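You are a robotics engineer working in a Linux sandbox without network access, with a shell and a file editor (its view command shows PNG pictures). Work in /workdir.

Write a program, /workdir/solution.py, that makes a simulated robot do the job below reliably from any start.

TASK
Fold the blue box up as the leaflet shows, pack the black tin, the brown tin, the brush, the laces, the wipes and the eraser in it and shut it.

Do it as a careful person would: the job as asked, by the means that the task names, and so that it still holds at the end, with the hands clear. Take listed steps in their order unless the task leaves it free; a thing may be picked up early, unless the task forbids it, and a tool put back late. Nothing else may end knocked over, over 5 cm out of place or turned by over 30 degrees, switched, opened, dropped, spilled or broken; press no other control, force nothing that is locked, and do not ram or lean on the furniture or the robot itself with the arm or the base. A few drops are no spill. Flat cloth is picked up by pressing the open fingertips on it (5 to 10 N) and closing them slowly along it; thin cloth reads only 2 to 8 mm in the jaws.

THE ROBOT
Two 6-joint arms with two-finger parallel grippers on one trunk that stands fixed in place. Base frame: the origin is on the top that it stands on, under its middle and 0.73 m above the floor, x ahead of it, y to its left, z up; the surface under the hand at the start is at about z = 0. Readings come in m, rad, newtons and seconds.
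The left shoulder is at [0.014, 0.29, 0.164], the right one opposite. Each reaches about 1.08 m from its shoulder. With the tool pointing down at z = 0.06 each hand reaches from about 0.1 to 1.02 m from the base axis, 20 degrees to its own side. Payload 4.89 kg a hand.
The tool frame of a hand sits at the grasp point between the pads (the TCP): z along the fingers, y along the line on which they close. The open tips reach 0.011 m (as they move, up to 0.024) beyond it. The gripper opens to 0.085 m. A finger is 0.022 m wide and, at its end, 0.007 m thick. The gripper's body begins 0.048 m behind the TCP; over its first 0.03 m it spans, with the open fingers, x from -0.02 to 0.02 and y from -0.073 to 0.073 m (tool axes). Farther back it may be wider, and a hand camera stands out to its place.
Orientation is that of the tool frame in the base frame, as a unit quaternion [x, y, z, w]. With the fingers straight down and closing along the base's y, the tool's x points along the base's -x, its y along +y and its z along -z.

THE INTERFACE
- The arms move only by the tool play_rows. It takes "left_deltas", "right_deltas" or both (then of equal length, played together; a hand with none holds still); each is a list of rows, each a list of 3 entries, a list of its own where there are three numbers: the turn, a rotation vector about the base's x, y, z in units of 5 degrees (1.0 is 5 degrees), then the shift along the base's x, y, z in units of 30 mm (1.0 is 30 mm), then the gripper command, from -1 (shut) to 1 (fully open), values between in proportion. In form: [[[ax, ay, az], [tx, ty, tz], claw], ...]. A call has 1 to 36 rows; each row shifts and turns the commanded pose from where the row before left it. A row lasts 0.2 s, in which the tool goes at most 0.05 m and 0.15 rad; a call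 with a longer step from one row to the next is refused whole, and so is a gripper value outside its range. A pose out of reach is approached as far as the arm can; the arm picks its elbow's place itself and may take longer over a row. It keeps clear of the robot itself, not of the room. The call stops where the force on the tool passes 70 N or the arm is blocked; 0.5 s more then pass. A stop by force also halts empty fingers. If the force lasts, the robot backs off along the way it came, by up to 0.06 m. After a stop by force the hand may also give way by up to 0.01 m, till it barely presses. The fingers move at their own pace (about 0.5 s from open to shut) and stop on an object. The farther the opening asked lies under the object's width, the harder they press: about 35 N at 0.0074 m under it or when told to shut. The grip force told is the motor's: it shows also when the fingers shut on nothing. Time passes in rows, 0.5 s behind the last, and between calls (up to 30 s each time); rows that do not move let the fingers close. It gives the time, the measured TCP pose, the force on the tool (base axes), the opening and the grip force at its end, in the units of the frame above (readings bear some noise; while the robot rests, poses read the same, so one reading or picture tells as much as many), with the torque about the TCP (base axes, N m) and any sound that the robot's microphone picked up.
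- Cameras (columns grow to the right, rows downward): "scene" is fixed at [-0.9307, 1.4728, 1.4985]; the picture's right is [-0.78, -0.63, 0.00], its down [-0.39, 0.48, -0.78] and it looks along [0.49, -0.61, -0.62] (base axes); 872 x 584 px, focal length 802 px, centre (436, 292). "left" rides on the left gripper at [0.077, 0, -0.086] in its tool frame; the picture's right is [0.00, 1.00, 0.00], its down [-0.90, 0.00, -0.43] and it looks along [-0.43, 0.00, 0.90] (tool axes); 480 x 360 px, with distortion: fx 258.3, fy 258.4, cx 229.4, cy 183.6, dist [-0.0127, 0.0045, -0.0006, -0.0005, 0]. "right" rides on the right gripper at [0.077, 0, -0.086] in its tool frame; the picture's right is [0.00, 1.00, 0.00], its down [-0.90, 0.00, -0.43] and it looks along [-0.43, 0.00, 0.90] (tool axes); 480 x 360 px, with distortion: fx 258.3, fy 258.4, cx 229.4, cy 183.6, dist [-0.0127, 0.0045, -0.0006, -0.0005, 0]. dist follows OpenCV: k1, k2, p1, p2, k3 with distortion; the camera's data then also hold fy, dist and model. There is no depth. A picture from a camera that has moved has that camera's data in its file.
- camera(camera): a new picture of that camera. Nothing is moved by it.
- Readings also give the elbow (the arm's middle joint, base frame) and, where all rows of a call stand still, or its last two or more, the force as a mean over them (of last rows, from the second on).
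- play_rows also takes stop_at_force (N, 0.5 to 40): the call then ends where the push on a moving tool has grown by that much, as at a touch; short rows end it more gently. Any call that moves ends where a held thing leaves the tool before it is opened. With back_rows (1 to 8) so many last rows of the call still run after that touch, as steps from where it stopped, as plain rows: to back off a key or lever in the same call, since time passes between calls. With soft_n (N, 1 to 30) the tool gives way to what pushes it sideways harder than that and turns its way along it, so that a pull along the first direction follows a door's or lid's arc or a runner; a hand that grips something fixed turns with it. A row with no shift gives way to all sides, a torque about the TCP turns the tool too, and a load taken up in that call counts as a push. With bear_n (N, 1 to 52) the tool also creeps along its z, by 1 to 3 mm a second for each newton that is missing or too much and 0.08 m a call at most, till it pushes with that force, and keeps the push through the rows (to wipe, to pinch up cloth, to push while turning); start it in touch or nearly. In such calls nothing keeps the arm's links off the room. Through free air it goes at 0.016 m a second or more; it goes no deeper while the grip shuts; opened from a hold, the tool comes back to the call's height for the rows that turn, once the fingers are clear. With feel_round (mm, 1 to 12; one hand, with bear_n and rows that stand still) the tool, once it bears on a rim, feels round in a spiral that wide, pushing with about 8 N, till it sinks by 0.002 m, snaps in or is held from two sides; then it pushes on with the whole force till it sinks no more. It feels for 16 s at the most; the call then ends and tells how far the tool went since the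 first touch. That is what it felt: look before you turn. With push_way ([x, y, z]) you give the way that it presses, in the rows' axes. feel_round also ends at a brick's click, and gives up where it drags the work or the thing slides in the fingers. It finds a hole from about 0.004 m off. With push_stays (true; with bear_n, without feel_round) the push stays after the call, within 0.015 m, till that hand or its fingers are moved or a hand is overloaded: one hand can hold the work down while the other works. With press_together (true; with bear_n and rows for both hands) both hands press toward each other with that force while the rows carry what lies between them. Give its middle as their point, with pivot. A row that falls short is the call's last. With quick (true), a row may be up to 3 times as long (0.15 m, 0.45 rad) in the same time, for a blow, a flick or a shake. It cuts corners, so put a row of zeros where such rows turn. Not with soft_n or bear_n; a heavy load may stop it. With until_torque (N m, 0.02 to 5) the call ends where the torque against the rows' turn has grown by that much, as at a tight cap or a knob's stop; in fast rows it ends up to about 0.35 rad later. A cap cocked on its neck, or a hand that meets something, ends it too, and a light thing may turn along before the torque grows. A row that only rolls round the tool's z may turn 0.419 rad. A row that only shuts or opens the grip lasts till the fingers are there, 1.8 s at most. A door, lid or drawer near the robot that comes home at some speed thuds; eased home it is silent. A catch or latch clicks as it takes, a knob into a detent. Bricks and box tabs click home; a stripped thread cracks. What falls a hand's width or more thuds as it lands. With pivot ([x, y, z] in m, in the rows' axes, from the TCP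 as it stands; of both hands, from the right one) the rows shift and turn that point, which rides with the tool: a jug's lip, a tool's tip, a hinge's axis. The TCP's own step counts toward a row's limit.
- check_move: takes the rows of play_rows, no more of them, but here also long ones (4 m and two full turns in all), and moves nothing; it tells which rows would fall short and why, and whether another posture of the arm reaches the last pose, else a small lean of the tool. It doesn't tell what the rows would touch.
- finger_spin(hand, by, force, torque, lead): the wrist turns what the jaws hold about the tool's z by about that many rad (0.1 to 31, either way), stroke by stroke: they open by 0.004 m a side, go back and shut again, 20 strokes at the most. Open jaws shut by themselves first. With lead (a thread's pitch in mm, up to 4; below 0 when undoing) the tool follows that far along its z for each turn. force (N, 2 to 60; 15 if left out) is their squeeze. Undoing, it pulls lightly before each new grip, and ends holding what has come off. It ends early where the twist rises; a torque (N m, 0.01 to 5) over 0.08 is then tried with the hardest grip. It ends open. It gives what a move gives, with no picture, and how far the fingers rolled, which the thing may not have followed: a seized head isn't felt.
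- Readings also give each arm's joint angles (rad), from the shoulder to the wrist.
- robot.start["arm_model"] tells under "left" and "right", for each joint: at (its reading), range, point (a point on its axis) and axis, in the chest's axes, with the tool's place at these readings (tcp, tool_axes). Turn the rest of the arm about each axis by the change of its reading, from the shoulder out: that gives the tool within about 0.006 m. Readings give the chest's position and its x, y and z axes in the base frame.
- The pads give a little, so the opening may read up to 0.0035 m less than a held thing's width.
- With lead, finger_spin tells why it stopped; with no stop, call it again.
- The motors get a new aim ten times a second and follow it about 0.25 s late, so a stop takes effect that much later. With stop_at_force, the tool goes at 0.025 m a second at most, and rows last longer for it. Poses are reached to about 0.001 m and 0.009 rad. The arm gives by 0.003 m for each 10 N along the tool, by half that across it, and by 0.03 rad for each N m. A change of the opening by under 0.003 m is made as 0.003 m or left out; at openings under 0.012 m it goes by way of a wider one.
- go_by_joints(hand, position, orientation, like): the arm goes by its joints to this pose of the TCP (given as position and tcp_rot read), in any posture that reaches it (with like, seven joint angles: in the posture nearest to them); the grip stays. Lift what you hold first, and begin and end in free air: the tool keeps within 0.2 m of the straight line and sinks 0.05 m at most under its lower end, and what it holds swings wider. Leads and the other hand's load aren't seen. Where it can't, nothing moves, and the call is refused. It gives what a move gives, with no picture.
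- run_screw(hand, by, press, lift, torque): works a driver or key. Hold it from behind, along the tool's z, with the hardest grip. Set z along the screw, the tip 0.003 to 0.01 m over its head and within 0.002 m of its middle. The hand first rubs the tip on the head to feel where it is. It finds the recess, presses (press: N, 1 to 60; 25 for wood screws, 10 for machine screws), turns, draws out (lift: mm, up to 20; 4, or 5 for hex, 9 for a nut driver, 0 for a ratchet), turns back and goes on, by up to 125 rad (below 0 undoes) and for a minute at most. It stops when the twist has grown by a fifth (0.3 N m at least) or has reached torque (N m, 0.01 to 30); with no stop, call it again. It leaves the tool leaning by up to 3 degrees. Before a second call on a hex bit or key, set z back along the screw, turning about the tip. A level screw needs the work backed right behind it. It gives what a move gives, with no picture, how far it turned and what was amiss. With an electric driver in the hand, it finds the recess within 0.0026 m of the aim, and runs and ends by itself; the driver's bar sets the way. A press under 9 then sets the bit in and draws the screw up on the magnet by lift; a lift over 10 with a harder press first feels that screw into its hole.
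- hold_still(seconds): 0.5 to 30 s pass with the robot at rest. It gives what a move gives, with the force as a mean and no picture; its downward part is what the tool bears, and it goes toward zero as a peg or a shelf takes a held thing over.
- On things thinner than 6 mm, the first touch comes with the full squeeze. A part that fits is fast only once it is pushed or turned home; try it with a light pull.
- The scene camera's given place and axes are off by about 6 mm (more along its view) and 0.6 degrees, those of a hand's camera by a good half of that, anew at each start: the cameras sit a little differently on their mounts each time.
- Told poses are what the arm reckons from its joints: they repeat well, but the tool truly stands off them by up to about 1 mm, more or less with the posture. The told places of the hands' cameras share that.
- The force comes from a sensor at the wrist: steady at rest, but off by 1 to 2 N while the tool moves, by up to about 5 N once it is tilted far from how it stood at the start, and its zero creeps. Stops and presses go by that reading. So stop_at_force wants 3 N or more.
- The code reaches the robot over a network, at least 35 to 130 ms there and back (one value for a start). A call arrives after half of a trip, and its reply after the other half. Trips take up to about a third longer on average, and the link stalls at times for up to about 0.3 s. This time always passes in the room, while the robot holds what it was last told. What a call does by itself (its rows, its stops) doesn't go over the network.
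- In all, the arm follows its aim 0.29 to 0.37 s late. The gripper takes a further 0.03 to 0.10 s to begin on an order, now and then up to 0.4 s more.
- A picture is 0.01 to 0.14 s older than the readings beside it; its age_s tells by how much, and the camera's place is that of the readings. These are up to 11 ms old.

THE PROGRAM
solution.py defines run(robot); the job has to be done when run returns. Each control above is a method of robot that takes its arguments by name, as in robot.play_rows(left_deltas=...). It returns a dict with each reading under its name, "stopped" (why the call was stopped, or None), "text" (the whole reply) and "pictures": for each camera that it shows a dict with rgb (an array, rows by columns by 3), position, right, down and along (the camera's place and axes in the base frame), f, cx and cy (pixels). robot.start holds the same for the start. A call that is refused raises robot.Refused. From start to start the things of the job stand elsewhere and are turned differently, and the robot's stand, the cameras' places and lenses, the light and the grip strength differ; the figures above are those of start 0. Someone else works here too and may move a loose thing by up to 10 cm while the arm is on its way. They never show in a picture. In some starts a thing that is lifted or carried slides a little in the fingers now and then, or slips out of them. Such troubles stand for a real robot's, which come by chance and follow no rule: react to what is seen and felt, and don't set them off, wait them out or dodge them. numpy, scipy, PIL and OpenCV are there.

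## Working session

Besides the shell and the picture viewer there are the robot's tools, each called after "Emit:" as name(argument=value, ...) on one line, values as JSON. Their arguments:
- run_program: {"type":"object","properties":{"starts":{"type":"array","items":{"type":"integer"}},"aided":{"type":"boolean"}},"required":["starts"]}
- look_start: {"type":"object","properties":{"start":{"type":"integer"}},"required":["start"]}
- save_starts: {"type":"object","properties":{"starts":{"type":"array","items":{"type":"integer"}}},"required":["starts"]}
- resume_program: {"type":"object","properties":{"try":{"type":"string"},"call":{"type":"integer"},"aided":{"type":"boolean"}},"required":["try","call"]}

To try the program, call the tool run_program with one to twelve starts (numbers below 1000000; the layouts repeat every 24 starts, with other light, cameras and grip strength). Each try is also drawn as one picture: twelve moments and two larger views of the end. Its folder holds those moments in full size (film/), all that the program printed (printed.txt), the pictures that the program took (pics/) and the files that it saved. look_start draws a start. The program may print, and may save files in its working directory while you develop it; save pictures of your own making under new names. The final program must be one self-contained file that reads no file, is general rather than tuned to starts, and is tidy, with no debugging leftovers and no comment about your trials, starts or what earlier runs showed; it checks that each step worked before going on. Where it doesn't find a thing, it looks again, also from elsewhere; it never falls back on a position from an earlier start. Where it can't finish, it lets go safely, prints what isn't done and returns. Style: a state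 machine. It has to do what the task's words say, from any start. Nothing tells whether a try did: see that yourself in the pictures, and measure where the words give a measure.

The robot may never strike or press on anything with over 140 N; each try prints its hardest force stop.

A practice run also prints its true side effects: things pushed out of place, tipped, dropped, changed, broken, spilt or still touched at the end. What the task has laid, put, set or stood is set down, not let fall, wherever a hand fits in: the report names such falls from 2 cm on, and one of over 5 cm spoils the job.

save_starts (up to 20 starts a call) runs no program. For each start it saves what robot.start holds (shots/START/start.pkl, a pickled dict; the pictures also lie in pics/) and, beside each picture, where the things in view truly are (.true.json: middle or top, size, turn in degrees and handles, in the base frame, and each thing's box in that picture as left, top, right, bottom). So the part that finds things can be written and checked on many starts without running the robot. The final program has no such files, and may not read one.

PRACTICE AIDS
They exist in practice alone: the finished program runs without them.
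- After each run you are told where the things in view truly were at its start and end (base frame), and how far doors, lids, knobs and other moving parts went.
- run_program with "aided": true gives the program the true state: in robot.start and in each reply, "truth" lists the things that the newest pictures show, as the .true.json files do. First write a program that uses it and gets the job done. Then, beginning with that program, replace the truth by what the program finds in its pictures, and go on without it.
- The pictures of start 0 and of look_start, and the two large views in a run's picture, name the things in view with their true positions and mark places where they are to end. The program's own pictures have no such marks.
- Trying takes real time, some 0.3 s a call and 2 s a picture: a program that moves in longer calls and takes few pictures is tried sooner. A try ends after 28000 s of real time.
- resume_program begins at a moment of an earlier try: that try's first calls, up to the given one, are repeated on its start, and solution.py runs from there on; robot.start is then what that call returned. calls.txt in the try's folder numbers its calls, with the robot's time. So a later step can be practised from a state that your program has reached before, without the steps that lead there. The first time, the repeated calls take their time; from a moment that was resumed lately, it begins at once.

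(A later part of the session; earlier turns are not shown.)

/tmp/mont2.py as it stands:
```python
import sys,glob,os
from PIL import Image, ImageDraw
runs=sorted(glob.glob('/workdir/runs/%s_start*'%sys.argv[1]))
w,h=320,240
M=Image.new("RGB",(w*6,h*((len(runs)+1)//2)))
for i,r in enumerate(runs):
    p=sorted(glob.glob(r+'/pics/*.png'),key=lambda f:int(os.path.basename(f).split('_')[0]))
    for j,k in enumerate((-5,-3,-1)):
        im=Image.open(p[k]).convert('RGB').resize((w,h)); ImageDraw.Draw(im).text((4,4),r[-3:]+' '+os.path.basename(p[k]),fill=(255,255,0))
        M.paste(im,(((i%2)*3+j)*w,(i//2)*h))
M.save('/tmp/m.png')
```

Emit:
run_program(starts=[124,125,126,127,128,129,130,131,132,133,134,135], aided=false)

```text
start 124: the program ran to its end; ended at 1356 s after 706 calls; force stops 0; side effects: none; picture: runs/089_start124/film.png
truly, at the start (base frame, m): blue box middle [0.128, 0.231, 0.002], turned 14.0 degrees; black tin middle [0.181, -0.053, 0.011], turned -160.0 degrees; blue box inside top [0.127, 0.233, 0.003], turned 14.0 degrees; brown tin middle [0.355, 0.066, 0.011], turned -156.0 degrees; brush middle [0.09, -0.074, 0.012], turned -78.0 degrees; laces middle [0.026, -0.193, 0.009], turned -35.0 degrees; leaflet middle [0.451, 0.359, 0.133], turned -83.0 degrees; finished boot middle [0.637, -0.36, 0.045], turned -82.0 degrees; blue box right side middle [0.257, 0.264, 0.002], turned to 0.0 degrees (shut 90.0, open 0.0); blue box right front ear middle [0.284, 0.154, 0.002], turned to -0.0 degrees (shut 90.0, open 0.0); blue box right back ear middle [0.23, 0.373, 0.002], turned to 0.0 degrees (shut 90.0, open 0.0)
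truly, at the end (base frame, m): blue box wall top middle [0.22, -0.174, 0.055], turned to 91.0 degrees (shut 90.0, open 0.0); blue box front wall middle [0.22, -0.177, 0.028], turned to 89.5 degrees (shut 90.0, open 0.0); blue box lid flap middle [0.22, -0.166, 0.029], turned to 84.9 degrees (shut 90.0, open 0.0); leaflet middle [0.451, 0.359, 0.133], turned -83.0 degrees; blue box lid middle [0.22, -0.083, 0.053], turned to 93.5 degrees (shut 90.0, open 0.0); blue box right lid wing middle [0.321, -0.087, 0.032], turned to 92.4 degrees (shut 90.0, open 0.0); blue box right side middle [0.327, -0.091, 0.028], turned to 89.7 degrees (shut 90.0, open 0.0); blue box left lid wing middle [0.119, -0.086, 0.032], turned to 92.7 degrees (shut 90.0, open 0.0); blue box left side middle [0.113, -0.09, 0.028], turned to 89.5 degrees (shut 90.0, open 0.0); blue box back wall middle [0.22, -0.003, 0.028], turned to 87.7 degrees (shut 90.0, open 0.0); finished boot middle [0.637, -0.36, 0.045], turned -82.0 degrees
truly, parts that move: blue box right side turns from 90 (shut) to 0 (open) degrees: 0 at the start, 0 to 134.4 on the way, 89.7 at the end; blue box right front ear turns from 90 (shut) to 0 (open) degrees: -0 at the start, -0.5 to 145.6 on the way, 89.6 at the end; blue box right back ear turns from 90 (shut) to 0 (open) degrees: 0 at the start, -0.5 to 150 on the way, 89.5 at the end; blue box inner wall turns from 90 (shut) to 0 (open) degrees: -0 at the start, -0 to 125.8 on the way, 89.4 at the end; blue box front wall turns from 90 (shut) to 0 (open) degrees: -0 at the start, -0.1 to 90.5 on the way, 89.5 at the end; blue box wall top turns from 90 (shut) to 0 (open) degrees: -0 at the start, -2.6 to 95 on the way, 91 at the end; blue box left front ear turns from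 90 (shut) to 0 (open) degrees: -0 at the start, -0.5 to 149.4 on the way, 89.6 at the end; blue box left side turns from 90 (shut) to 0 (open) degrees: 0 at the start, 0 to 134.4 on the way, 89.5 at the end
The box is folded, packed and shut.

start 125: the program ran to its end; ended at 1293 s after 737 calls; force stops 0; side effects: none; picture: runs/089_start125/film.png
truly, at the start (base frame, m): blue box middle [0.155, 0.188, 0.002], turned 5.0 degrees; black tin middle [0.051, -0.129, 0.011], turned 94.0 degrees; brown tin middle [0.149, -0.15, 0.011], turned -151.0 degrees; brush middle [0.329, -0.116, 0.012], turned -80.0 degrees; laces middle [0.167, -0.266, 0.009], turned 16.0 degrees; wipes middle [0.053, -0.261, 0.01], turned 86.0 degrees; eraser middle [0.385, -0.269, 0.009], turned -48.0 degrees; leaflet middle [0.539, 0.161, 0.133], turned -95.0 degrees; finished boot middle [0.637, -0.46, 0.045], turned -82.0 degrees; blue box right front ear middle [0.297, 0.087, 0.002], turned to -0.0 degrees (shut 90.0, open 0.0); blue box right side middle [0.288, 0.199, 0.002], turned to 0.0 degrees (shut 90.0, open 0.0)
truly, at the end (base frame, m): blue box wall top middle [0.219, -0.174, 0.054], turned to 92.1 degrees (shut 90.0, open 0.0); blue box front wall middle [0.219, -0.177, 0.028], turned to 89.5 degrees (shut 90.0, open 0.0); blue box lid flap middle [0.219, -0.166, 0.03], turned to 85.1 degrees (shut 90.0, open 0.0); blue box lid middle [0.219, -0.083, 0.053], turned to 93.3 degrees (shut 90.0, open 0.0); blue box right lid wing middle [0.32, -0.087, 0.032], turned to 92.5 degrees (shut 90.0, open 0.0); blue box right side middle [0.326, -0.091, 0.028], turned to 89.7 degrees (shut 90.0, open 0.0); blue box left lid wing middle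 [0.118, -0.085, 0.032], turned to 92.3 degrees (shut 90.0, open 0.0); blue box left side middle [0.113, -0.089, 0.028], turned to 89.5 degrees (shut 90.0, open 0.0); leaflet middle [0.539, 0.161, 0.133], turned -95.0 degrees; blue box back wall middle [0.22, -0.002, 0.028], turned to 87.7 degrees (shut 90.0, open 0.0); finished boot middle [0.637, -0.46, 0.045], turned -82.0 degrees
truly, parts that move: blue box right front ear turns from 90 (shut) to 0 (open) degrees: -0 at the start, -0.7 to 146.3 on the way, 89.6 at the end; blue box right side turns from 90 (shut) to 0 (open) degrees: 0 at the start, 0 to 134.6 on the way, 89.7 at the end; blue box right back ear turns from 90 (shut) to 0 (open) degrees: 0 at the start, -0.7 to 150.3 on the way, 89.5 at the end; blue box inner wall turns from 90 (shut) to 0 (open) degrees: -0 at the start, -0 to 126.8 on the way, 88.4 at the end; blue box wall top turns from 90 (shut) to 0 (open) degrees: -0 at the start, -2.6 to 95 on the way, 92.1 at the end; blue box front wall turns from 90 (shut) to 0 (open) degrees: -0 at the start, -0.1 to 90.8 on the way, 89.5 at the end; blue box left side turns from 90 (shut) to 0 (open) degrees: 0 at the start, 0 to 135.8 on the way, 89.5 at the end; blue box left front ear turns from 90 (shut) to 0 (open) degrees: -0 at the start, -2.8 to 149.4 on the way, 89.6 at the end
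pack (brush): stopped in row 7 (right hand): the force on the tool changed by as much as was asked; the commanded pose now lies on the row's line, as far along as the tool got
The box is folded, packed and shut.

start 126: the program ran to its end; ended at 1348 s after 762 calls; force stops 0; side effects: none; picture: runs/089_start126/film.png
truly, at the start (base frame, m): blue box middle [0.156, 0.175, 0.002], turned -1.0 degrees; black tin middle [0.035, -0.136, 0.011], turned -90.0 degrees; blue box inside top [0.156, 0.177, 0.003], turned -1.0 degrees; brush middle [0.126, -0.299, 0.012], turned -20.0 degrees; laces middle [0.365, -0.105, 0.009], turned -35.0 degrees; wipes middle [0.175, -0.162, 0.01], turned -161.0 degrees; eraser middle [0.269, -0.21, 0.009], turned 75.0 degrees; leaflet middle [0.434, 0.273, 0.133], turned -85.0 degrees; blue box right front ear middle [0.286, 0.059, 0.002], turned to -0.0 degrees (shut 90.0, open 0.0); leaflet middle [0.644, -0.88, 0.133], turned -90.0 degrees; blue box right side middle [0.289, 0.172, 0.002], turned to 0.0 degrees (shut 90.0, open 0.0); blue box wall top middle [0.153, 0.032, 0.002], turned to -0.0 degrees (shut 90.0, open 0.0); blue box right back ear middle [0.291, 0.284, 0.002], turned to 0.0 degrees (shut 90.0, open 0.0); blue box inner wall middle [0.152, 0.002, 0.002], turned to -0.0 degrees (shut 90.0, open 0.0); blue box front wall middle [0.153, 0.062, 0.002], turned to -0.0 degrees (shut 90.0, open 0.0)
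truly, at the end (base frame, m): blue box wall top middle [0.219, -0.174, 0.055], turned to 90.7 degrees (shut 90.0, open 0.0); blue box front wall middle [0.219, -0.178, 0.028], turned to 89.5 degrees (shut 90.0, open 0.0); blue box inner wall middle [0.219, -0.171, 0.028], turned to 89.7 degrees (shut 90.0, open 0.0); blue box lid flap middle [0.219, -0.167, 0.029], turned to 85.0 degrees (shut 90.0, open 0.0); leaflet middle [0.434, 0.273, 0.133], turned -85.0 degrees; blue box lid middle [0.219, -0.084, 0.053], turned to 93.4 degrees (shut 90.0, open 0.0); blue box right lid wing middle [0.32, -0.086, 0.032], turned to 92.6 degrees (shut 90.0, open 0.0); blue box right side middle [0.326, -0.09, 0.028], turned to 89.9 degrees (shut 90.0, open 0.0); blue box left lid wing middle [0.118, -0.087, 0.032], turned to 92.0 degrees (shut 90.0, open 0.0); blue box left side middle [0.112, -0.091, 0.028], turned to 89.5 degrees (shut 90.0, open 0.0); blue box back wall middle [0.218, -0.003, 0.028], turned to 87.7 degrees (shut 90.0, open 0.0); finished boot middle [0.637, -0.46, 0.045], turned -82.0 degrees
truly, parts that move: blue box right front ear turns from 90 (shut) to 0 (open) degrees: -0 at the start, -0.2 to 144.2 on the way, 89.6 at the end; blue box right side turns from 90 (shut) to 0 (open) degrees: 0 at the start, 0 to 134.3 on the way, 89.9 at the end; blue box wall top turns from 90 (shut) to 0 (open) degrees: -0 at the start, -2.6 to 95 on the way, 90.7 at the end; blue box right back ear turns from 90 (shut) to 0 (open) degrees: 0 at the start, -0.2 to 150.2 on the way, 89.5 at the end; blue box inner wall turns from 90 (shut) to 0 (open) degrees: -0 at the start, -0 to 127.2 on the way, 89.7 at the end; blue box front wall turns from 90 (shut) to 0 (open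) degrees: -0 at the start, -0.1 to 91.3 on the way, 89.5 at the end; blue box left side turns from 90 (shut) to 0 (open) degrees: 0 at the start, 0 to 134.5 on the way, 89.5 at the end; blue box left front ear turns from 90 (shut) to 0 (open) degrees: -0 at the start, -0.7 to 150.9 on the way, 89.6 at the end
park (brush): it is out of reach
The box is folded, packed and shut.

start 127: the program ran to its end; ended at 1258 s after 701 calls; force stops 0; side effects: none; picture: runs/089_start127/film.png
truly, at the start (base frame, m): blue box middle [0.094, 0.224, 0.002], turned 1.0 degrees; black tin middle [0.036, -0.098, 0.011], turned -100.0 degrees; blue box inside top [0.094, 0.226, 0.003], turned 1.0 degrees; brown tin middle [0.141, -0.071, 0.011], turned 85.0 degrees; laces middle [0.172, -0.156, 0.009], turned 157.0 degrees; wipes middle [0.233, -0.025, 0.01], turned -105.0 degrees; eraser middle [0.044, -0.2, 0.009], turned 0.0 degrees; leaflet middle [0.481, 0.305, 0.133], turned -90.0 degrees; finished boot middle [0.637, -0.36, 0.045], turned -82.0 degrees
truly, at the end (base frame, m): blue box wall top middle [0.22, -0.174, 0.055], turned to 90.7 degrees (shut 90.0, open 0.0); blue box front wall middle [0.22, -0.177, 0.028], turned to 89.5 degrees (shut 90.0, open 0.0); blue box lid flap middle [0.22, -0.166, 0.029], turned to 85.0 degrees (shut 90.0, open 0.0); leaflet middle [0.481, 0.305, 0.133], turned -90.0 degrees; blue box lid middle [0.22, -0.083, 0.053], turned to 93.5 degrees (shut 90.0, open 0.0); blue box right lid wing middle [0.321, -0.086, 0.032], turned to 92.7 degrees (shut 90.0, open 0.0); blue box right side middle [0.326, -0.09, 0.028], turned to 89.5 degrees (shut 90.0, open 0.0); blue box left lid wing middle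 [0.119, -0.087, 0.032], turned to 92.9 degrees (shut 90.0, open 0.0); blue box left side middle [0.113, -0.091, 0.028], turned to 89.5 degrees (shut 90.0, open 0.0); blue box back wall middle [0.219, -0.003, 0.028], turned to 87.7 degrees (shut 90.0, open 0.0); finished boot middle [0.637, -0.36, 0.045], turned -82.0 degrees
truly, parts that move: blue box right side turns from 90 (shut) to 0 (open) degrees: 0 at the start, 0 to 134.2 on the way, 89.5 at the end; blue box right front ear turns from 90 (shut) to 0 (open) degrees: -0 at the start, -0.2 to 145.1 on the way, 89.6 at the end; blue box inner wall turns from 90 (shut) to 0 (open) degrees: -0 at the start, -0 to 127.4 on the way, 89.7 at the end; blue box front wall turns from 90 (shut) to 0 (open) degrees: -0 at the start, -0.2 to 92.1 on the way, 89.5 at the end; blue box wall top turns from 90 (shut) to 0 (open) degrees: -0 at the start, -2.6 to 93.9 on the way, 90.7 at the end; blue box left front ear turns from 90 (shut) to 0 (open) degrees: -0 at the start, -1.7 to 150.3 on the way, 89.6 at the end; blue box left side turns from 90 (shut) to 0 (open) degrees: 0 at the start, 0 to 135.2 on the way, 89.5 at the end; blue box back wall turns from 90 (shut) to 0 (open) degrees: -0 at the start, -0.3 to 87.7 on the way, 87.7 at the end
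The box is folded, packed and shut.

start 128: the program ran to its end; ended at 1450 s after 776 calls; force stops 0; side effects: none; picture: runs/089_start128/film.png
truly, at the start (base frame, m): blue box middle [0.084, 0.159, 0.002], turned 4.0 degrees; black tin middle [0.221, -0.139, 0.011], turned 114.0 degrees; brown tin middle [0.074, -0.104, 0.011], turned -14.0 degrees; brush middle [0.083, -0.211, 0.012], turned 13.0 degrees; laces middle [0.34, -0.191, 0.009], turned -39.0 degrees; wipes middle [0.252, -0.251, 0.01], turned 65.0 degrees; eraser middle [0.171, -0.342, 0.009], turned -129.0 degrees; finished boot middle [0.637, -0.46, 0.045], turned -82.0 degrees; leaflet middle [0.523, 0.189, 0.133], turned -79.0 degrees; blue box right front ear middle [0.224, 0.055, 0.002], turned to -0.0 degrees (shut 90.0, open 0.0); blue box right side middle [0.217, 0.167, 0.002], turned to 0.0 degrees (shut 90.0, open 0.0); blue box inner wall middle [0.095, -0.013, 0.002], turned to -0.0 degrees (shut 90.0, open 0.0); blue box wall top middle [0.093, 0.016, 0.002], turned to -0.0 degrees (shut 90.0, open 0.0); blue box front wall middle [0.091, 0.046, 0.002], turned to -0.0 degrees (shut 90.0, open 0.0)
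truly, at the end (base frame, m): blue box wall top middle [0.219, -0.174, 0.054], turned to 91.8 degrees (shut 90.0, open 0.0); blue box front wall middle [0.219, -0.178, 0.028], turned to 89.5 degrees (shut 90.0, open 0.0); blue box lid flap middle [0.219, -0.167, 0.029], turned to 85.1 degrees (shut 90.0, open 0.0); blue box lid middle [0.219, -0.084, 0.053], turned to 93.4 degrees (shut 90.0, open 0.0); blue box right lid wing middle [0.32, -0.087, 0.032], turned to 93.6 degrees (shut 90.0, open 0.0); blue box right side middle [0.326, -0.091, 0.028], turned to 89.5 degrees (shut 90.0, open 0.0); blue box left lid wing middle [0.118, -0.087, 0.032], turned to 93.0 degrees (shut 90.0, open 0.0); blue box left side middle [0.112, -0.091, 0.028], turned to 89.5 degrees (shut 90.0, open 0.0); leaflet middle [0.523, 0.189, 0.133], turned -79.0 degrees; blue box back wall middle [0.219, -0.003, 0.028], turned to 87.7 degrees (shut 90.0, open 0.0); finished boot middle [0.637, -0.46, 0.045], turned -82.0 degrees
truly, parts that move: blue box right front ear turns from 90 (shut) to 0 (open) degrees: -0 at the start, -1.4 to 144.5 on the way, 89.6 at the end; blue box right side turns from 90 (shut) to 0 (open) degrees: 0 at the start, 0 to 135 on the way, 89.5 at the end; blue box inner wall turns from 90 (shut) to 0 (open) degrees: -0 at the start, -0 to 127.7 on the way, 88.7 at the end; blue box wall top turns from 90 (shut) to 0 (open) degrees: -0 at the start, -2.6 to 95 on the way, 91.8 at the end; blue box front wall turns from 90 (shut) to 0 (open) degrees: -0 at the start, -0 to 91.5 on the way, 89.5 at the end; blue box right back ear turns from 90 (shut) to 0 (open) degrees: 0 at the start, -1.4 to 151.1 on the way, 89.5 at the end; blue box back wall turns from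 90 (shut) to 0 (open) degrees: -0 at the start, -0.3 to 87.7 on the way, 87.7 at the end; blue box left side turns from 90 (shut) to 0 (open) degrees: 0 at the start, 0 to 134.1 on the way, 89.5 at the end
park (black tin): stopped in row 1 (right hand): the held thing left the tool; the commanded pose is now the measured one
The box is folded, packed and shut.

start 129: the program ran to its end; ended at 1332 s after 697 calls; force stops 0; side effects: none; picture: runs/089_start129/film.png
truly, at the start (base frame, m): blue box middle [0.104, 0.196, 0.002], turned -17.0 degrees; black tin middle [0.115, -0.241, 0.011], turned -121.0 degrees; brown tin middle [0.369, -0.205, 0.011], turned -139.0 degrees; brush middle [0.162, -0.128, 0.012], turned 14.0 degrees; laces middle [0.238, -0.05, 0.009], turned 141.0 degrees; wipes middle [0.36, -0.056, 0.01], turned -73.0 degrees; eraser middle [0.255, -0.207, 0.009], turned 85.0 degrees; finished boot middle [0.637, -0.36, 0.045], turned -82.0 degrees; leaflet middle [0.502, 0.264, 0.133], turned -92.0 degrees; leaflet middle [0.644, -0.78, 0.133], turned -90.0 degrees
truly, at the end (base frame, m): blue box middle [0.219, -0.091, 0.002], turned 1.0 degrees; blue box wall top middle [0.22, -0.175, 0.055], turned to 90.8 degrees (shut 90.0, open 0.0); blue box front wall middle [0.22, -0.178, 0.028], turned to 89.5 degrees (shut 90.0, open 0.0); blue box inner wall middle [0.219, -0.171, 0.028], turned to 89.7 degrees (shut 90.0, open 0.0); blue box lid flap middle [0.219, -0.167, 0.029], turned to 85.1 degrees (shut 90.0, open 0.0); blue box lid middle [0.219, -0.084, 0.053], turned to 93.3 degrees (shut 90.0, open 0.0); blue box right lid wing middle [0.319, -0.086, 0.032], turned to 93.6 degrees (shut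 90.0, open 0.0); blue box right side middle [0.325, -0.09, 0.028], turned to 89.5 degrees (shut 90.0, open 0.0); leaflet middle [0.502, 0.264, 0.133], turned -92.0 degrees; blue box left lid wing middle [0.118, -0.088, 0.032], turned to 92.8 degrees (shut 90.0, open 0.0); blue box left side middle [0.112, -0.092, 0.028], turned to 89.5 degrees (shut 90.0, open 0.0); blue box back wall middle [0.218, -0.003, 0.028], turned to 87.7 degrees (shut 90.0, open 0.0); finished boot middle [0.637, -0.36, 0.045], turned -82.0 degrees
truly, parts that move: blue box right back ear turns from 90 (shut) to 0 (open) degrees: 0 at the start, -3 to 150.7 on the way, 89.5 at the end; blue box right side turns from 90 (shut) to 0 (open) degrees: 0 at the start, 0 to 136 on the way, 89.5 at the end; blue box right front ear turns from 90 (shut) to 0 (open) degrees: -0 at the start, -3 to 144.4 on the way, 89.6 at the end; blue box front wall turns from 90 (shut) to 0 (open) degrees: -0 at the start, -0 to 90.5 on the way, 89.5 at the end; blue box wall top turns from 90 (shut) to 0 (open) degrees: -0 at the start, -2.6 to 95 on the way, 90.8 at the end; blue box inner wall turns from 90 (shut) to 0 (open) degrees: -0 at the start, -0 to 127.6 on the way, 89.7 at the end; blue box back wall turns from 90 (shut) to 0 (open) degrees: -0 at the start, -0.3 to 87.7 on the way, 87.7 at the end; blue box left side turns from 90 (shut) to 0 (open) degrees: 0 at the start, 0 to 135 on the way, 89.5 at the end
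The box is folded, packed and shut.

start 130: the program ran to its end; ended at 1389 s after 729 calls; force stops 0; side effects: none; picture: runs/089_start130/film.png
truly, at the start (base frame, m): blue box middle [0.161, 0.227, 0.002], turned -23.0 degrees; black tin middle [0.096, -0.03, 0.011], turned -118.0 degrees; blue box inside top [0.162, 0.228, 0.003], turned -23.0 degrees; brush middle [0.087, -0.136, 0.012], turned -178.0 degrees; laces middle [0.223, -0.051, 0.009], turned 98.0 degrees; wipes middle [0.192, -0.148, 0.01], turned 36.0 degrees; eraser middle [0.406, -0.102, 0.009], turned 126.0 degrees; finished boot middle [0.637, -0.36, 0.045], turned -82.0 degrees; leaflet middle [0.493, 0.163, 0.133], turned -88.0 degrees; blue box right back ear middle [0.328, 0.279, 0.002], turned to 0.0 degrees (shut 90.0, open 0.0); blue box right side middle [0.284, 0.175, 0.002], turned to 0.0 degrees (shut 90.0, open 0.0); leaflet middle [0.644, -0.78, 0.133], turned -90.0 degrees; blue box right front ear middle [0.24, 0.071, 0.002], turned to -0.0 degrees (shut 90.0, open 0.0); blue box right lid wing middle [0.362, 0.386, 0.002], turned to 0.0 degrees (shut 90.0, open 0.0)
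truly, at the end (base frame, m): blue box wall top middle [0.218, -0.174, 0.054], turned to 91.2 degrees (shut 90.0, open 0.0); blue box front wall middle [0.218, -0.177, 0.028], turned to 89.5 degrees (shut 90.0, open 0.0); blue box inner wall middle [0.218, -0.17, 0.028], turned to 89.2 degrees (shut 90.0, open 0.0); blue box lid flap middle [0.218, -0.166, 0.03], turned to 85.1 degrees (shut 90.0, open 0.0); blue box lid middle [0.219, -0.083, 0.053], turned to 93.3 degrees (shut 90.0, open 0.0); blue box right lid wing middle [0.319, -0.086, 0.032], turned to 93.0 degrees (shut 90.0, open 0.0); blue box right side middle [0.325, -0.09, 0.028], turned to 89.9 degrees (shut 90.0, open 0.0); leaflet middle [0.493, 0.163, 0.133], turned -88.0 degrees; blue box left lid wing middle [0.117, -0.086, 0.032], turned to 92.2 degrees (shut 90.0, open 0.0); blue box left side middle [0.112, -0.09, 0.028], turned to 89.5 degrees (shut 90.0, open 0.0); blue box back wall middle [0.219, -0.003, 0.028], turned to 87.7 degrees (shut 90.0, open 0.0); finished boot middle [0.637, -0.36, 0.045], turned -82.0 degrees
truly, parts that move: blue box right back ear turns from 90 (shut) to 0 (open) degrees: 0 at the start, -0.9 to 152.6 on the way, 89.5 at the end; blue box right side turns from 90 (shut) to 0 (open) degrees: 0 at the start, 0 to 134.7 on the way, 89.9 at the end; blue box right front ear turns from 90 (shut) to 0 (open) degrees: -0 at the start, -0.9 to 145.1 on the way, 89.6 at the end; blue box right lid wing turns from 90 (shut) to 0 (open) degrees: 0 at the start, 0 to 158.3 on the way, 93 at the end; blue box front wall turns from 90 (shut) to 0 (open) degrees: -0 at the start, -0.1 to 90.5 on the way, 89.5 at the end; blue box wall top turns from 90 (shut) to 0 (open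) degrees: -0 at the start, -2.5 to 95 on the way, 91.2 at the end; blue box inner wall turns from 90 (shut) to 0 (open) degrees: -0 at the start, -0 to 126.5 on the way, 89.2 at the end; blue box left front ear turns from 90 (shut) to 0 (open) degrees: -0 at the start, -1.6 to 147.9 on the way, 89.6 at the end
The box is folded, packed and shut.

start 131: the program ran to its end; ended at 1328 s after 723 calls; force stops 0; side effects: none; picture: runs/089_start131/film.png
truly, at the start (base frame, m): blue box middle [0.175, 0.167, 0.002], turned 20.0 degrees; black tin middle [0.406, -0.26, 0.011], turned -58.0 degrees; blue box inside top [0.174, 0.168, 0.003], turned 20.0 degrees; brown tin middle [0.202, -0.092, 0.011], turned 23.0 degrees; brush middle [0.044, -0.134, 0.012], turned -67.0 degrees; laces middle [0.313, -0.072, 0.009], turned -48.0 degrees; wipes middle [0.212, -0.297, 0.01], turned -91.0 degrees; eraser middle [0.305, -0.168, 0.009], turned 135.0 degrees; leaflet middle [0.579, 0.094, 0.133], turned -77.0 degrees; finished boot middle [0.637, -0.46, 0.045], turned -82.0 degrees; blue box right front ear middle [0.338, 0.106, 0.002], turned to -0.0 degrees (shut 90.0, open 0.0)
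truly, at the end (base frame, m): blue box wall top middle [0.221, -0.176, 0.055], turned to 90.5 degrees (shut 90.0, open 0.0); blue box front wall middle [0.221, -0.18, 0.028], turned to 89.5 degrees (shut 90.0, open 0.0); blue box inner wall middle [0.221, -0.173, 0.028], turned to 90.0 degrees (shut 90.0, open 0.0); blue box lid flap middle [0.221, -0.169, 0.029], turned to 85.0 degrees (shut 90.0, open 0.0); blue box lid middle [0.22, -0.086, 0.053], turned to 93.4 degrees (shut 90.0, open 0.0); blue box right lid wing middle [0.321, -0.088, 0.032], turned to 93.4 degrees (shut 90.0, open 0.0); blue box right side middle [0.326, -0.092, 0.028], turned to 90.0 degrees (shut 90.0, open 0.0); blue box left lid wing middle [0.119, -0.09, 0.032], turned to 93.3 degrees (shut 90.0, open 0.0); blue box left side middle [0.113, -0.094, 0.028], turned to 89.5 degrees (shut 90.0, open 0.0); blue box back wall middle [0.219, -0.005, 0.028], turned to 87.7 degrees (shut 90.0, open 0.0); leaflet middle [0.579, 0.094, 0.133], turned -77.0 degrees; finished boot middle [0.637, -0.46, 0.045], turned -82.0 degrees
truly, parts that move: blue box right front ear turns from 90 (shut) to 0 (open) degrees: -0 at the start, -0.4 to 145 on the way, 89.6 at the end; blue box right side turns from 90 (shut) to 0 (open) degrees: 0 at the start, 0 to 134.4 on the way, 90 at the end; blue box right back ear turns from 90 (shut) to 0 (open) degrees: 0 at the start, -0.4 to 149.9 on the way, 89.5 at the end; blue box inner wall turns from 90 (shut) to 0 (open) degrees: -0 at the start, -0 to 126.2 on the way, 90 at the end; blue box wall top turns from 90 (shut) to 0 (open) degrees: -0 at the start, -2.6 to 94.2 on the way, 90.5 at the end; blue box front wall turns from 90 (shut) to 0 (open)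 degrees: -0 at the start, -0.1 to 91.3 on the way, 89.5 at the end; blue box left front ear turns from 90 (shut) to 0 (open) degrees: -0 at the start, -2.5 to 150.6 on the way, 89.6 at the end; blue box left side turns from 90 (shut) to 0 (open) degrees: 0 at the start, 0 to 135.7 on the way, 89.5 at the end
pack (black tin): stopped in row 7 (right hand): the force on the tool changed by as much as was asked; the commanded pose now lies on the row's line, as far along as the tool got
The box is folded, packed and shut.

start 132: the program ran to its end; ended at 1428 s after 801 calls; force stops 0; side effects: none; picture: runs/089_start132/film.png
truly, at the start (base frame, m): blue box middle [0.153, 0.222, 0.002], turned 10.0 degrees; black tin middle [0.191, -0.249, 0.011], turned 104.0 degrees; blue box inside top [0.152, 0.224, 0.003], turned 10.0 degrees; brown tin middle [0.222, -0.036, 0.011], turned 23.0 degrees; brush middle [0.395, -0.119, 0.012], turned -66.0 degrees; laces middle [0.094, -0.055, 0.009], turned -126.0 degrees; wipes middle [0.321, -0.014, 0.01], turned -115.0 degrees; eraser middle [0.181, -0.148, 0.009], turned -83.0 degrees; leaflet middle [0.573, 0.177, 0.133], turned -73.0 degrees; blue box right front ear middle [0.303, 0.134, 0.002], turned to -0.0 degrees (shut 90.0, open 0.0); blue box right side middle [0.284, 0.245, 0.002], turned to 0.0 degrees (shut 90.0, open 0.0); finished boot middle [0.637, -0.41, 0.045], turned -82.0 degrees; blue box right back ear middle [0.264, 0.356, 0.002], turned to 0.0 degrees (shut 90.0, open 0.0)
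truly, at the end (base frame, m): blue box middle [0.22, -0.091, 0.002], turned 0.0 degrees; blue box wall top middle [0.22, -0.174, 0.054], turned to 91.5 degrees (shut 90.0, open 0.0); blue box front wall middle [0.22, -0.178, 0.028], turned to 89.5 degrees (shut 90.0, open 0.0); blue box lid flap middle [0.22, -0.167, 0.029], turned to 84.8 degrees (shut 90.0, open 0.0); blue box lid middle [0.22, -0.084, 0.053], turned to 93.6 degrees (shut 90.0, open 0.0); blue box right lid wing middle [0.321, -0.087, 0.032], turned to 93.1 degrees (shut 90.0, open 0.0); blue box right side middle [0.327, -0.091, 0.028], turned to 89.7 degrees (shut 90.0, open 0.0); blue box left lid wing middle [0.119, -0.086, 0.032], turned to 92.9 degrees (shut 90.0, open 0.0); blue box left side middle [0.113, -0.091, 0.028], turned to 89.5 degrees (shut 90.0, open 0.0); blue box right back ear middle [0.298, -0.008, 0.028], turned to 89.5 degrees (shut 90.0, open 0.0); blue box back wall middle [0.22, -0.003, 0.028], turned to 87.7 degrees (shut 90.0, open 0.0); leaflet middle [0.573, 0.177, 0.133], turned -73.0 degrees; finished boot middle [0.637, -0.41, 0.045], turned -82.0 degrees
truly, parts that move: blue box right front ear turns from 90 (shut) to 0 (open) degrees: -0 at the start, -0.5 to 144 on the way, 89.6 at the end; blue box right side turns from 90 (shut) to 0 (open) degrees: 0 at the start, 0 to 134.4 on the way, 89.7 at the end; blue box right back ear turns from 90 (shut) to 0 (open) degrees: 0 at the start, -0.5 to 150.4 on the way, 89.5 at the end; blue box inner wall turns from 90 (shut) to 0 (open) degrees: -0 at the start, -0 to 125.9 on the way, 89 at the end; blue box wall top turns from 90 (shut) to 0 (open) degrees: -0 at the start, -2.7 to 95 on the way, 91.5 at the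 end; blue box front wall turns from 90 (shut) to 0 (open) degrees: -0 at the start, -0.1 to 90.5 on the way, 89.5 at the end; blue box left front ear turns from 90 (shut) to 0 (open) degrees: -0 at the start, -0.2 to 146.4 on the way, 89.6 at the end; blue box left side turns from 90 (shut) to 0 (open) degrees: 0 at the start, 0 to 134.2 on the way, 89.5 at the end
park (laces): stopped in row 27 (right hand): the held thing left the tool; the commanded pose is now the measured one
park (laces): the right hand finds no free way
The box is folded, packed and shut.

start 133: the program ran to its end; ended at 1527 s after 849 calls; force stops 0; side effects: none; picture: runs/089_start133/film.png
truly, at the start (base frame, m): blue box middle [0.109, 0.219, 0.002], turned 10.0 degrees; black tin middle [0.07, -0.13, 0.011], turned -118.0 degrees; blue box inside top [0.109, 0.221, 0.003], turned 10.0 degrees; brown tin middle [0.305, 0.028, 0.011], turned -52.0 degrees; brush middle [0.255, -0.123, 0.012], turned -11.0 degrees; wipes middle [0.158, -0.072, 0.01], turned 84.0 degrees; eraser middle [0.396, -0.029, 0.009], turned 93.0 degrees; finished boot middle [0.637, -0.36, 0.045], turned -82.0 degrees; leaflet middle [0.508, 0.243, 0.133], turned -100.0 degrees
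truly, at the end (base frame, m): blue box wall top middle [0.218, -0.174, 0.055], turned to 90.7 degrees (shut 90.0, open 0.0); blue box front wall middle [0.218, -0.177, 0.028], turned to 89.5 degrees (shut 90.0, open 0.0); blue box inner wall middle [0.218, -0.17, 0.028], turned to 89.8 degrees (shut 90.0, open 0.0); blue box lid flap middle [0.218, -0.166, 0.029], turned to 85.1 degrees (shut 90.0, open 0.0); blue box lid middle [0.219, -0.083, 0.053], turned to 93.4 degrees (shut 90.0, open 0.0); blue box right lid wing middle [0.32, -0.087, 0.032], turned to 92.3 degrees (shut 90.0, open 0.0); blue box right side middle [0.325, -0.091, 0.028], turned to 89.9 degrees (shut 90.0, open 0.0); leaflet middle [0.508, 0.243, 0.133], turned -100.0 degrees; blue box left lid wing middle [0.118, -0.085, 0.032], turned to 92.7 degrees (shut 90.0, open 0.0); blue box left side middle [0.112, -0.089, 0.028], turned to 89.5 degrees (shut 90.0, open 0.0); blue box back wall middle [0.219, -0.003, 0.028], turned to 87.7 degrees (shut 90.0, open 0.0); finished boot middle [0.637, -0.36, 0.045], turned -82.0 degrees
truly, parts that move: blue box right front ear turns from 90 (shut) to 0 (open) degrees: -0 at the start, -1.5 to 144.2 on the way, 89.6 at the end; blue box right side turns from 90 (shut) to 0 (open) degrees: 0 at the start, 0 to 135.1 on the way, 89.9 at the end; blue box inner wall turns from 90 (shut) to 0 (open) degrees: -0 at the start, -0 to 127.3 on the way, 89.8 at the end; blue box front wall turns from 90 (shut) to 0 (open) degrees: -0 at the start, -0.1 to 90.5 on the way, 89.5 at the end; blue box wall top turns from 90 (shut) to 0 (open) degrees: -0 at the start, -2.6 to 95 on the way, 90.7 at the end; blue box left front ear turns from 90 (shut) to 0 (open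) degrees: -0 at the start, -2 to 149.6 on the way, 89.6 at the end; blue box left side turns from 90 (shut) to 0 (open) degrees: 0 at the start, 0 to 135.4 on the way, 89.5 at the end; blue box back wall turns from 90 (shut) to 0 (open) degrees: -0 at the start, -0.3 to 87.7 on the way, 87.7 at the end
park (black tin): stopped in row 1 (right hand): the held thing left the tool; the commanded pose is now the measured one
park (black tin): stopped in row 2 (right hand): the held thing left the tool; the commanded pose is now the measured one
pack (brown tin): something lies under it
The box is folded, packed and shut.

start 134: the program ran to its end; ended at 1295 s after 698 calls; force stops 0; side effects: none; picture: runs/089_start134/film.png
truly, at the start (base frame, m): blue box middle [0.1, 0.232, 0.002], turned -10.0 degrees; black tin middle [0.258, -0.093, 0.011], turned 9.0 degrees; blue box inside top [0.1, 0.234, 0.003], turned -10.0 degrees; wipes middle [0.171, -0.236, 0.01], turned 124.0 degrees; eraser middle [0.078, -0.243, 0.009], turned -144.0 degrees; finished boot middle [0.637, -0.36, 0.045], turned -82.0 degrees; leaflet middle [0.452, 0.366, 0.133], turned -86.0 degrees
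truly, at the end (base frame, m): blue box wall top middle [0.22, -0.173, 0.054], turned to 91.7 degrees (shut 90.0, open 0.0); blue box front wall middle [0.22, -0.176, 0.028], turned to 89.5 degrees (shut 90.0, open 0.0); blue box inner wall middle [0.22, -0.17, 0.028], turned to 88.8 degrees (shut 90.0, open 0.0); blue box lid flap middle [0.22, -0.165, 0.029], turned to 84.9 degrees (shut 90.0, open 0.0); leaflet middle [0.452, 0.366, 0.133], turned -86.0 degrees; blue box lid middle [0.219, -0.082, 0.053], turned to 93.5 degrees (shut 90.0, open 0.0); blue box right lid wing middle [0.32, -0.085, 0.032], turned to 92.9 degrees (shut 90.0, open 0.0); blue box right side middle [0.326, -0.089, 0.028], turned to 89.6 degrees (shut 90.0, open 0.0); blue box left lid wing middle [0.118, -0.085, 0.032], turned to 92.0 degrees (shut 90.0, open 0.0); blue box left side middle [0.113, -0.089, 0.028], turned to 89.5 degrees (shut 90.0, open 0.0); blue box back wall middle [0.219, -0.002, 0.028], turned to 87.7 degrees (shut 90.0, open 0.0); finished boot middle [0.637, -0.36, 0.045], turned -82.0 degrees
truly, parts that move: blue box right side turns from 90 (shut) to 0 (open) degrees: 0 at the start, 0 to 135.2 on the way, 89.6 at the end; blue box right back ear turns from 90 (shut) to 0 (open) degrees: 0 at the start, -1.6 to 150.5 on the way, 89.5 at the end; blue box right front ear turns from 90 (shut) to 0 (open) degrees: -0 at the start, -1.6 to 145.4 on the way, 89.6 at the end; blue box front wall turns from 90 (shut) to 0 (open) degrees: -0 at the start, -0.1 to 91.6 on the way, 89.5 at the end; blue box wall top turns from 90 (shut) to 0 (open) degrees: -0 at the start, -2.6 to 94.9 on the way, 91.7 at the end; blue box inner wall turns from 90 (shut) to 0 (open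) degrees: -0 at the start, -0 to 127.2 on the way, 88.8 at the end; blue box left front ear turns from 90 (shut) to 0 (open) degrees: -0 at the start, -2.3 to 149 on the way, 89.6 at the end; blue box left side turns from 90 (shut) to 0 (open) degrees: 0 at the start, 0 to 135.5 on the way, 89.5 at the end
The box is folded, packed and shut.

start 135: the program ran to its end; ended at 1402 s after 753 calls; force stops 0; side effects: none; picture: runs/089_start135/film.png
truly, at the start (base frame, m): blue box middle [0.206, 0.27, 0.002], turned -4.0 degrees; brown tin middle [0.125, -0.227, 0.011], turned 161.0 degrees; brush middle [0.026, -0.238, 0.012], turned 141.0 degrees; wipes middle [0.241, -0.169, 0.01], turned -127.0 degrees; eraser middle [0.111, -0.022, 0.009], turned -143.0 degrees; leaflet middle [0.467, 0.27, 0.133], turned -90.0 degrees; finished boot middle [0.637, -0.36, 0.045], turned -82.0 degrees; blue box right side middle [0.339, 0.26, 0.002], turned to 0.0 degrees (shut 90.0, open 0.0); blue box right back ear middle [0.347, 0.373, 0.002], turned to 0.0 degrees (shut 90.0, open 0.0)
truly, at the end (base frame, m): blue box wall top middle [0.219, -0.173, 0.054], turned to 91.5 degrees (shut 90.0, open 0.0); blue box front wall middle [0.219, -0.177, 0.028], turned to 89.5 degrees (shut 90.0, open 0.0); blue box inner wall middle [0.219, -0.17, 0.028], turned to 88.9 degrees (shut 90.0, open 0.0); blue box lid flap middle [0.219, -0.166, 0.03], turned to 85.1 degrees (shut 90.0, open 0.0); leaflet middle [0.467, 0.27, 0.133], turned -90.0 degrees; blue box lid middle [0.22, -0.083, 0.053], turned to 93.3 degrees (shut 90.0, open 0.0); blue box right lid wing middle [0.321, -0.087, 0.032], turned to 92.7 degrees (shut 90.0, open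 0.0); blue box right side middle [0.326, -0.091, 0.028], turned to 89.8 degrees (shut 90.0, open 0.0); blue box left lid wing middle [0.119, -0.085, 0.032], turned to 92.2 degrees (shut 90.0, open 0.0); blue box left side middle [0.113, -0.089, 0.028], turned to 89.5 degrees (shut 90.0, open 0.0); blue box back wall middle [0.221, -0.002, 0.028], turned to 87.7 degrees (shut 90.0, open 0.0); finished boot middle [0.637, -0.36, 0.045], turned -82.0 degrees
truly, parts that move: blue box right side turns from 90 (shut) to 0 (open) degrees: 0 at the start, 0 to 134.5 on the way, 89.8 at the end; blue box right back ear turns from 90 (shut) to 0 (open) degrees: 0 at the start, -0.6 to 151.1 on the way, 89.5 at the end; blue box front wall turns from 90 (shut) to 0 (open) degrees: -0 at the start, -0.1 to 90.5 on the way, 89.5 at the end; blue box wall top turns from 90 (shut) to 0 (open) degrees: -0 at the start, -1.1 to 95 on the way, 91.5 at the end; blue box right front ear turns from 90 (shut) to 0 (open) degrees: -0 at the start, -0.6 to 143.1 on the way, 89.6 at the end; blue box left front ear turns from 90 (shut) to 0 (open) degrees: -0 at the start, -0.5 to 147.4 on the way, 89.6 at the end; blue box inner wall turns from 90 (shut) to 0 (open) degrees: -0 at the start, -0 to 125.5 on the way, 88.9 at the end; blue box left side turns from 90 (shut) to 0 (open) degrees: 0 at the start, 0 to 134.5 on the way, 89.5 at the end
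The box is folded, packed and shut.
```

```bash
cd /workdir && md5sum solution.py /tmp/solution_089.py && wc -l solution.py && python -m py_compile solution.py && python /tmp/mont2.py 089 && ls -la /tmp/m.png
```

```text
9ea9170073a4f0f97f7d58d22d16fd45  solution.py
9ea9170073a4f0f97f7d58d22d16fd45  /tmp/solution_089.py
2353 solution.py
-rw-r--r-- 1 agent agent 3819530 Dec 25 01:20 /tmp/m.png
```

```bash
cd /workdir && grep -n -i -E "open\(|truth|pickle|imwrite|\.save\(|start [0-9]|trial|debug|TODO|earlier run" solution.py | head -20; echo ---; sed -n 1,40p solution.py
```

```text
1736:        def misses(trial):
1737:            model = apply(trial)
---
"""Fold the blue box up as the leaflet shows, pack the six items in it and shut it.

The job is a state machine (class Job, at the end). It surveys the table with the hand cameras, plans
where the box has to lie for each step, sets aside the items that are in the way, and then goes through
the steps: sides, ears, front wall with its tabs, the lid's wings and flap, the items, the lid. Each step
is checked by sight or feel. After a trouble the hands let go, look again and take the step up anew.

Lengths are in m, angles in degrees, forces in N.
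"""
import copy
import itertools
import math
import re
from collections import Counter
from contextlib import suppress
from dataclasses import astuple, dataclass, field, replace
from enum import Enum
from functools import cache, cached_property, lru_cache, partial

import cv2
import numpy as np
from scipy.spatial.transform import Rotation

UP = np.array([0.0, 0.0, 1.0])
DOWN = np.diag([-1.0, 1.0, -1.0])
OPEN = 0.085
FINGER_HALF = 0.011


class Trouble(Exception):
    """A step did not work out."""


class Bump(Trouble):
    """A hand met something."""


class NoWay(Trouble):
    """A hand finds no free way to a pose."""
```

View /tmp/m.png

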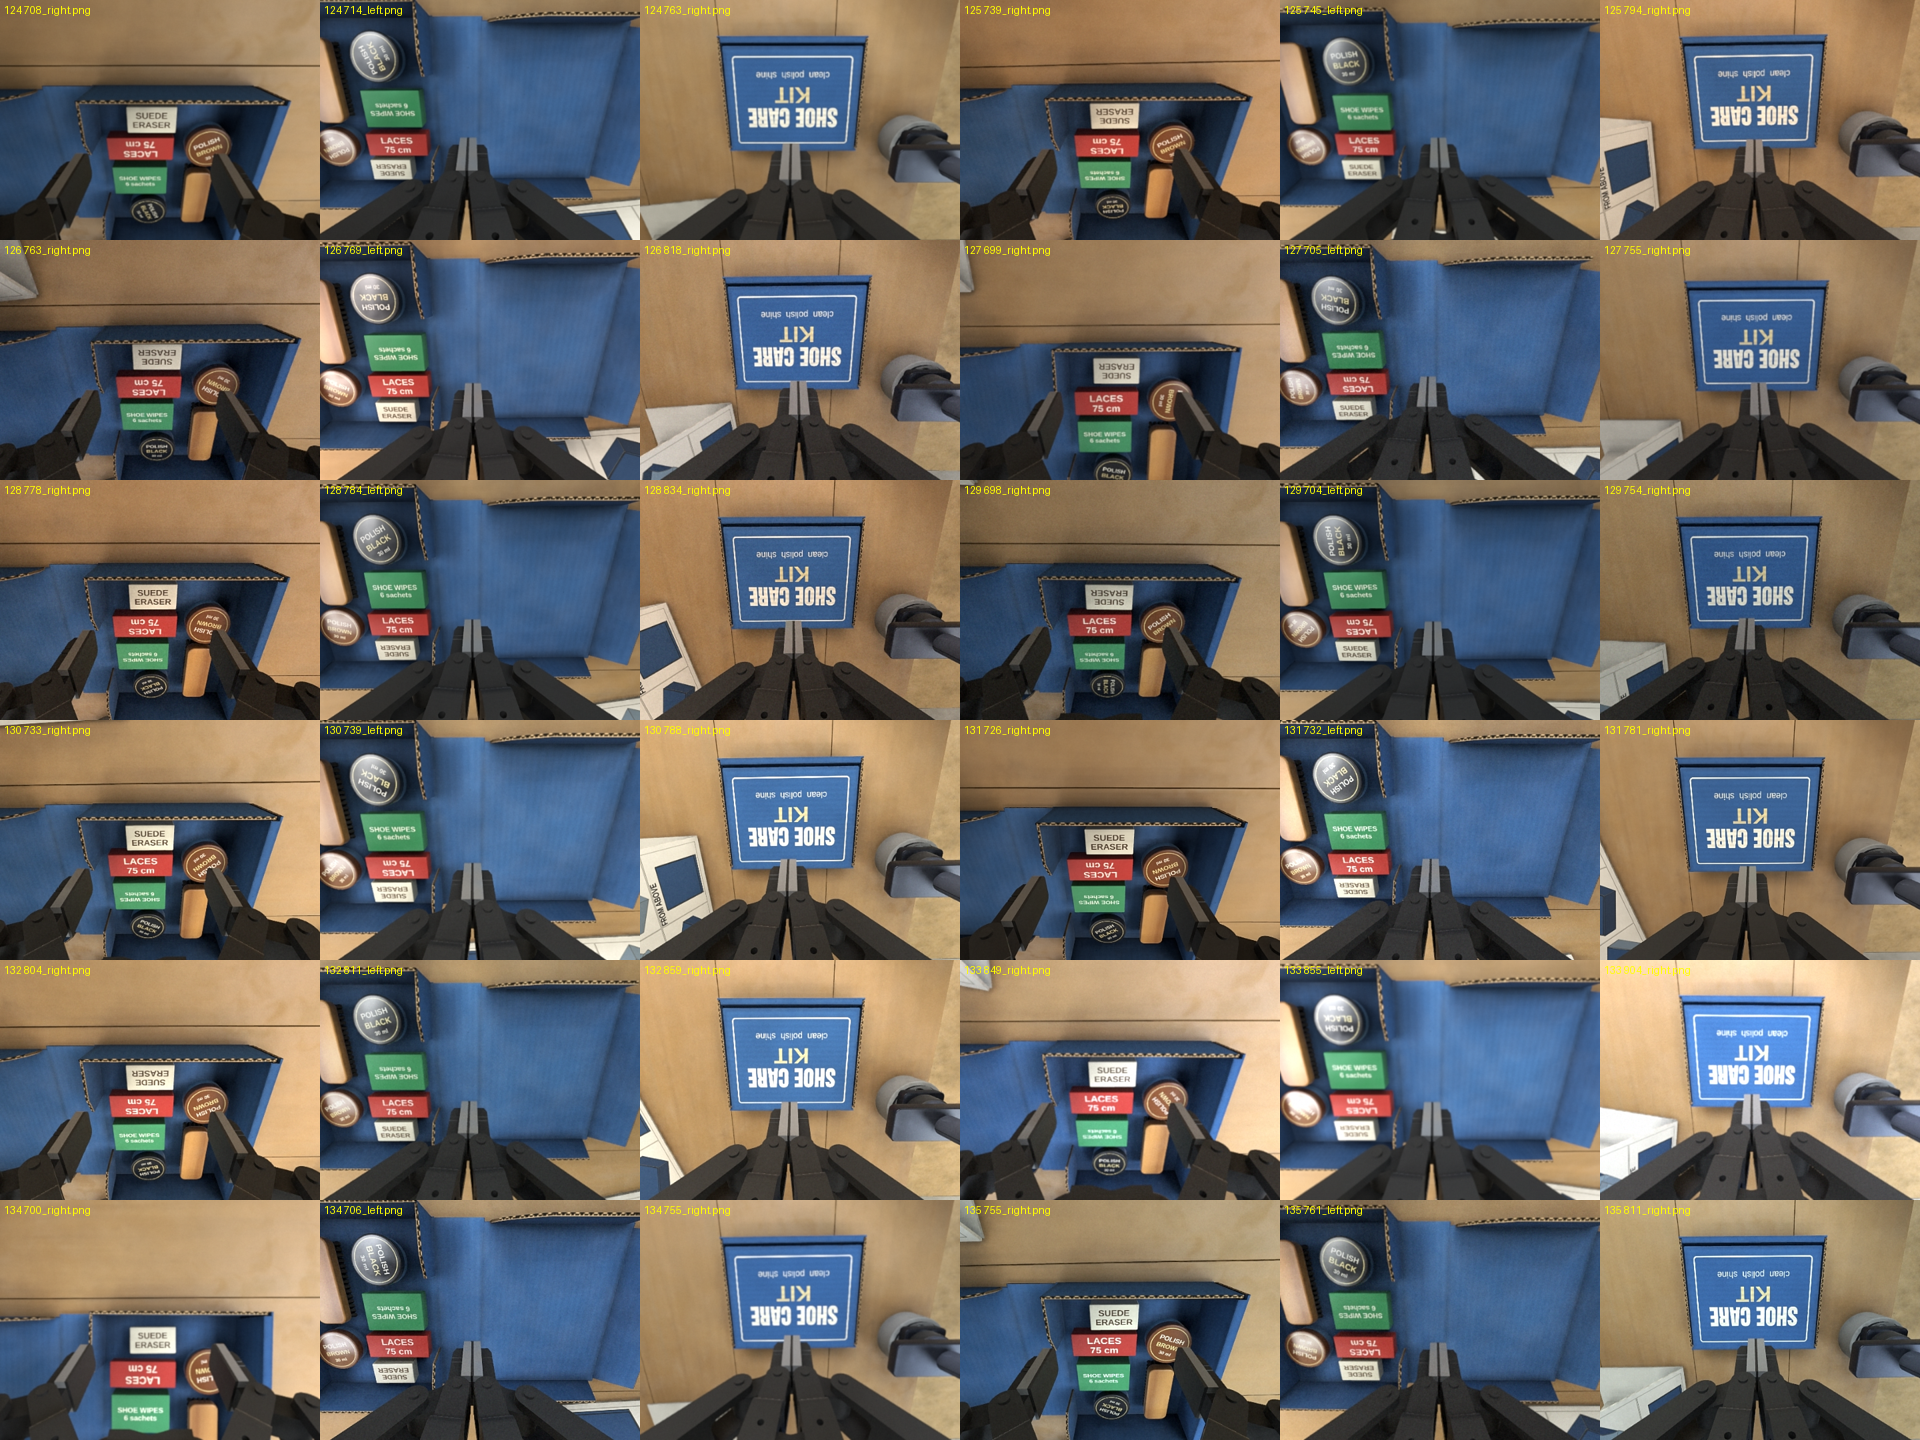

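```bash
cd /workdir && cat /tmp/mont2.py; ls -d tries/*089* 2>/dev/null || ls
```

```text
import sys,glob,os
from PIL import Image, ImageDraw
runs=sorted(glob.glob('/workdir/runs/%s_start*'%sys.argv[1]))
w,h=320,240
M=Image.new("RGB",(w*6,h*((len(runs)+1)//2)))
for i,r in enumerate(runs):
    p=sorted(glob.glob(r+'/pics/*.png'),key=lambda f:int(os.path.basename(f).split('_')[0]))
    for j,k in enumerate((-5,-3,-1)):
        im=Image.open(p[k]).convert('RGB').resize((w,h)); ImageDraw.Draw(im).text((4,4),r[-3:]+' '+os.path.basename(p[k]),fill=(255,255,0))
        M.paste(im,(((i%2)*3+j)*w,(i//2)*h))
M.save('/tmp/m.png')
__pycache__
dev
pics
runs
shots
solution.py
src
start0
```

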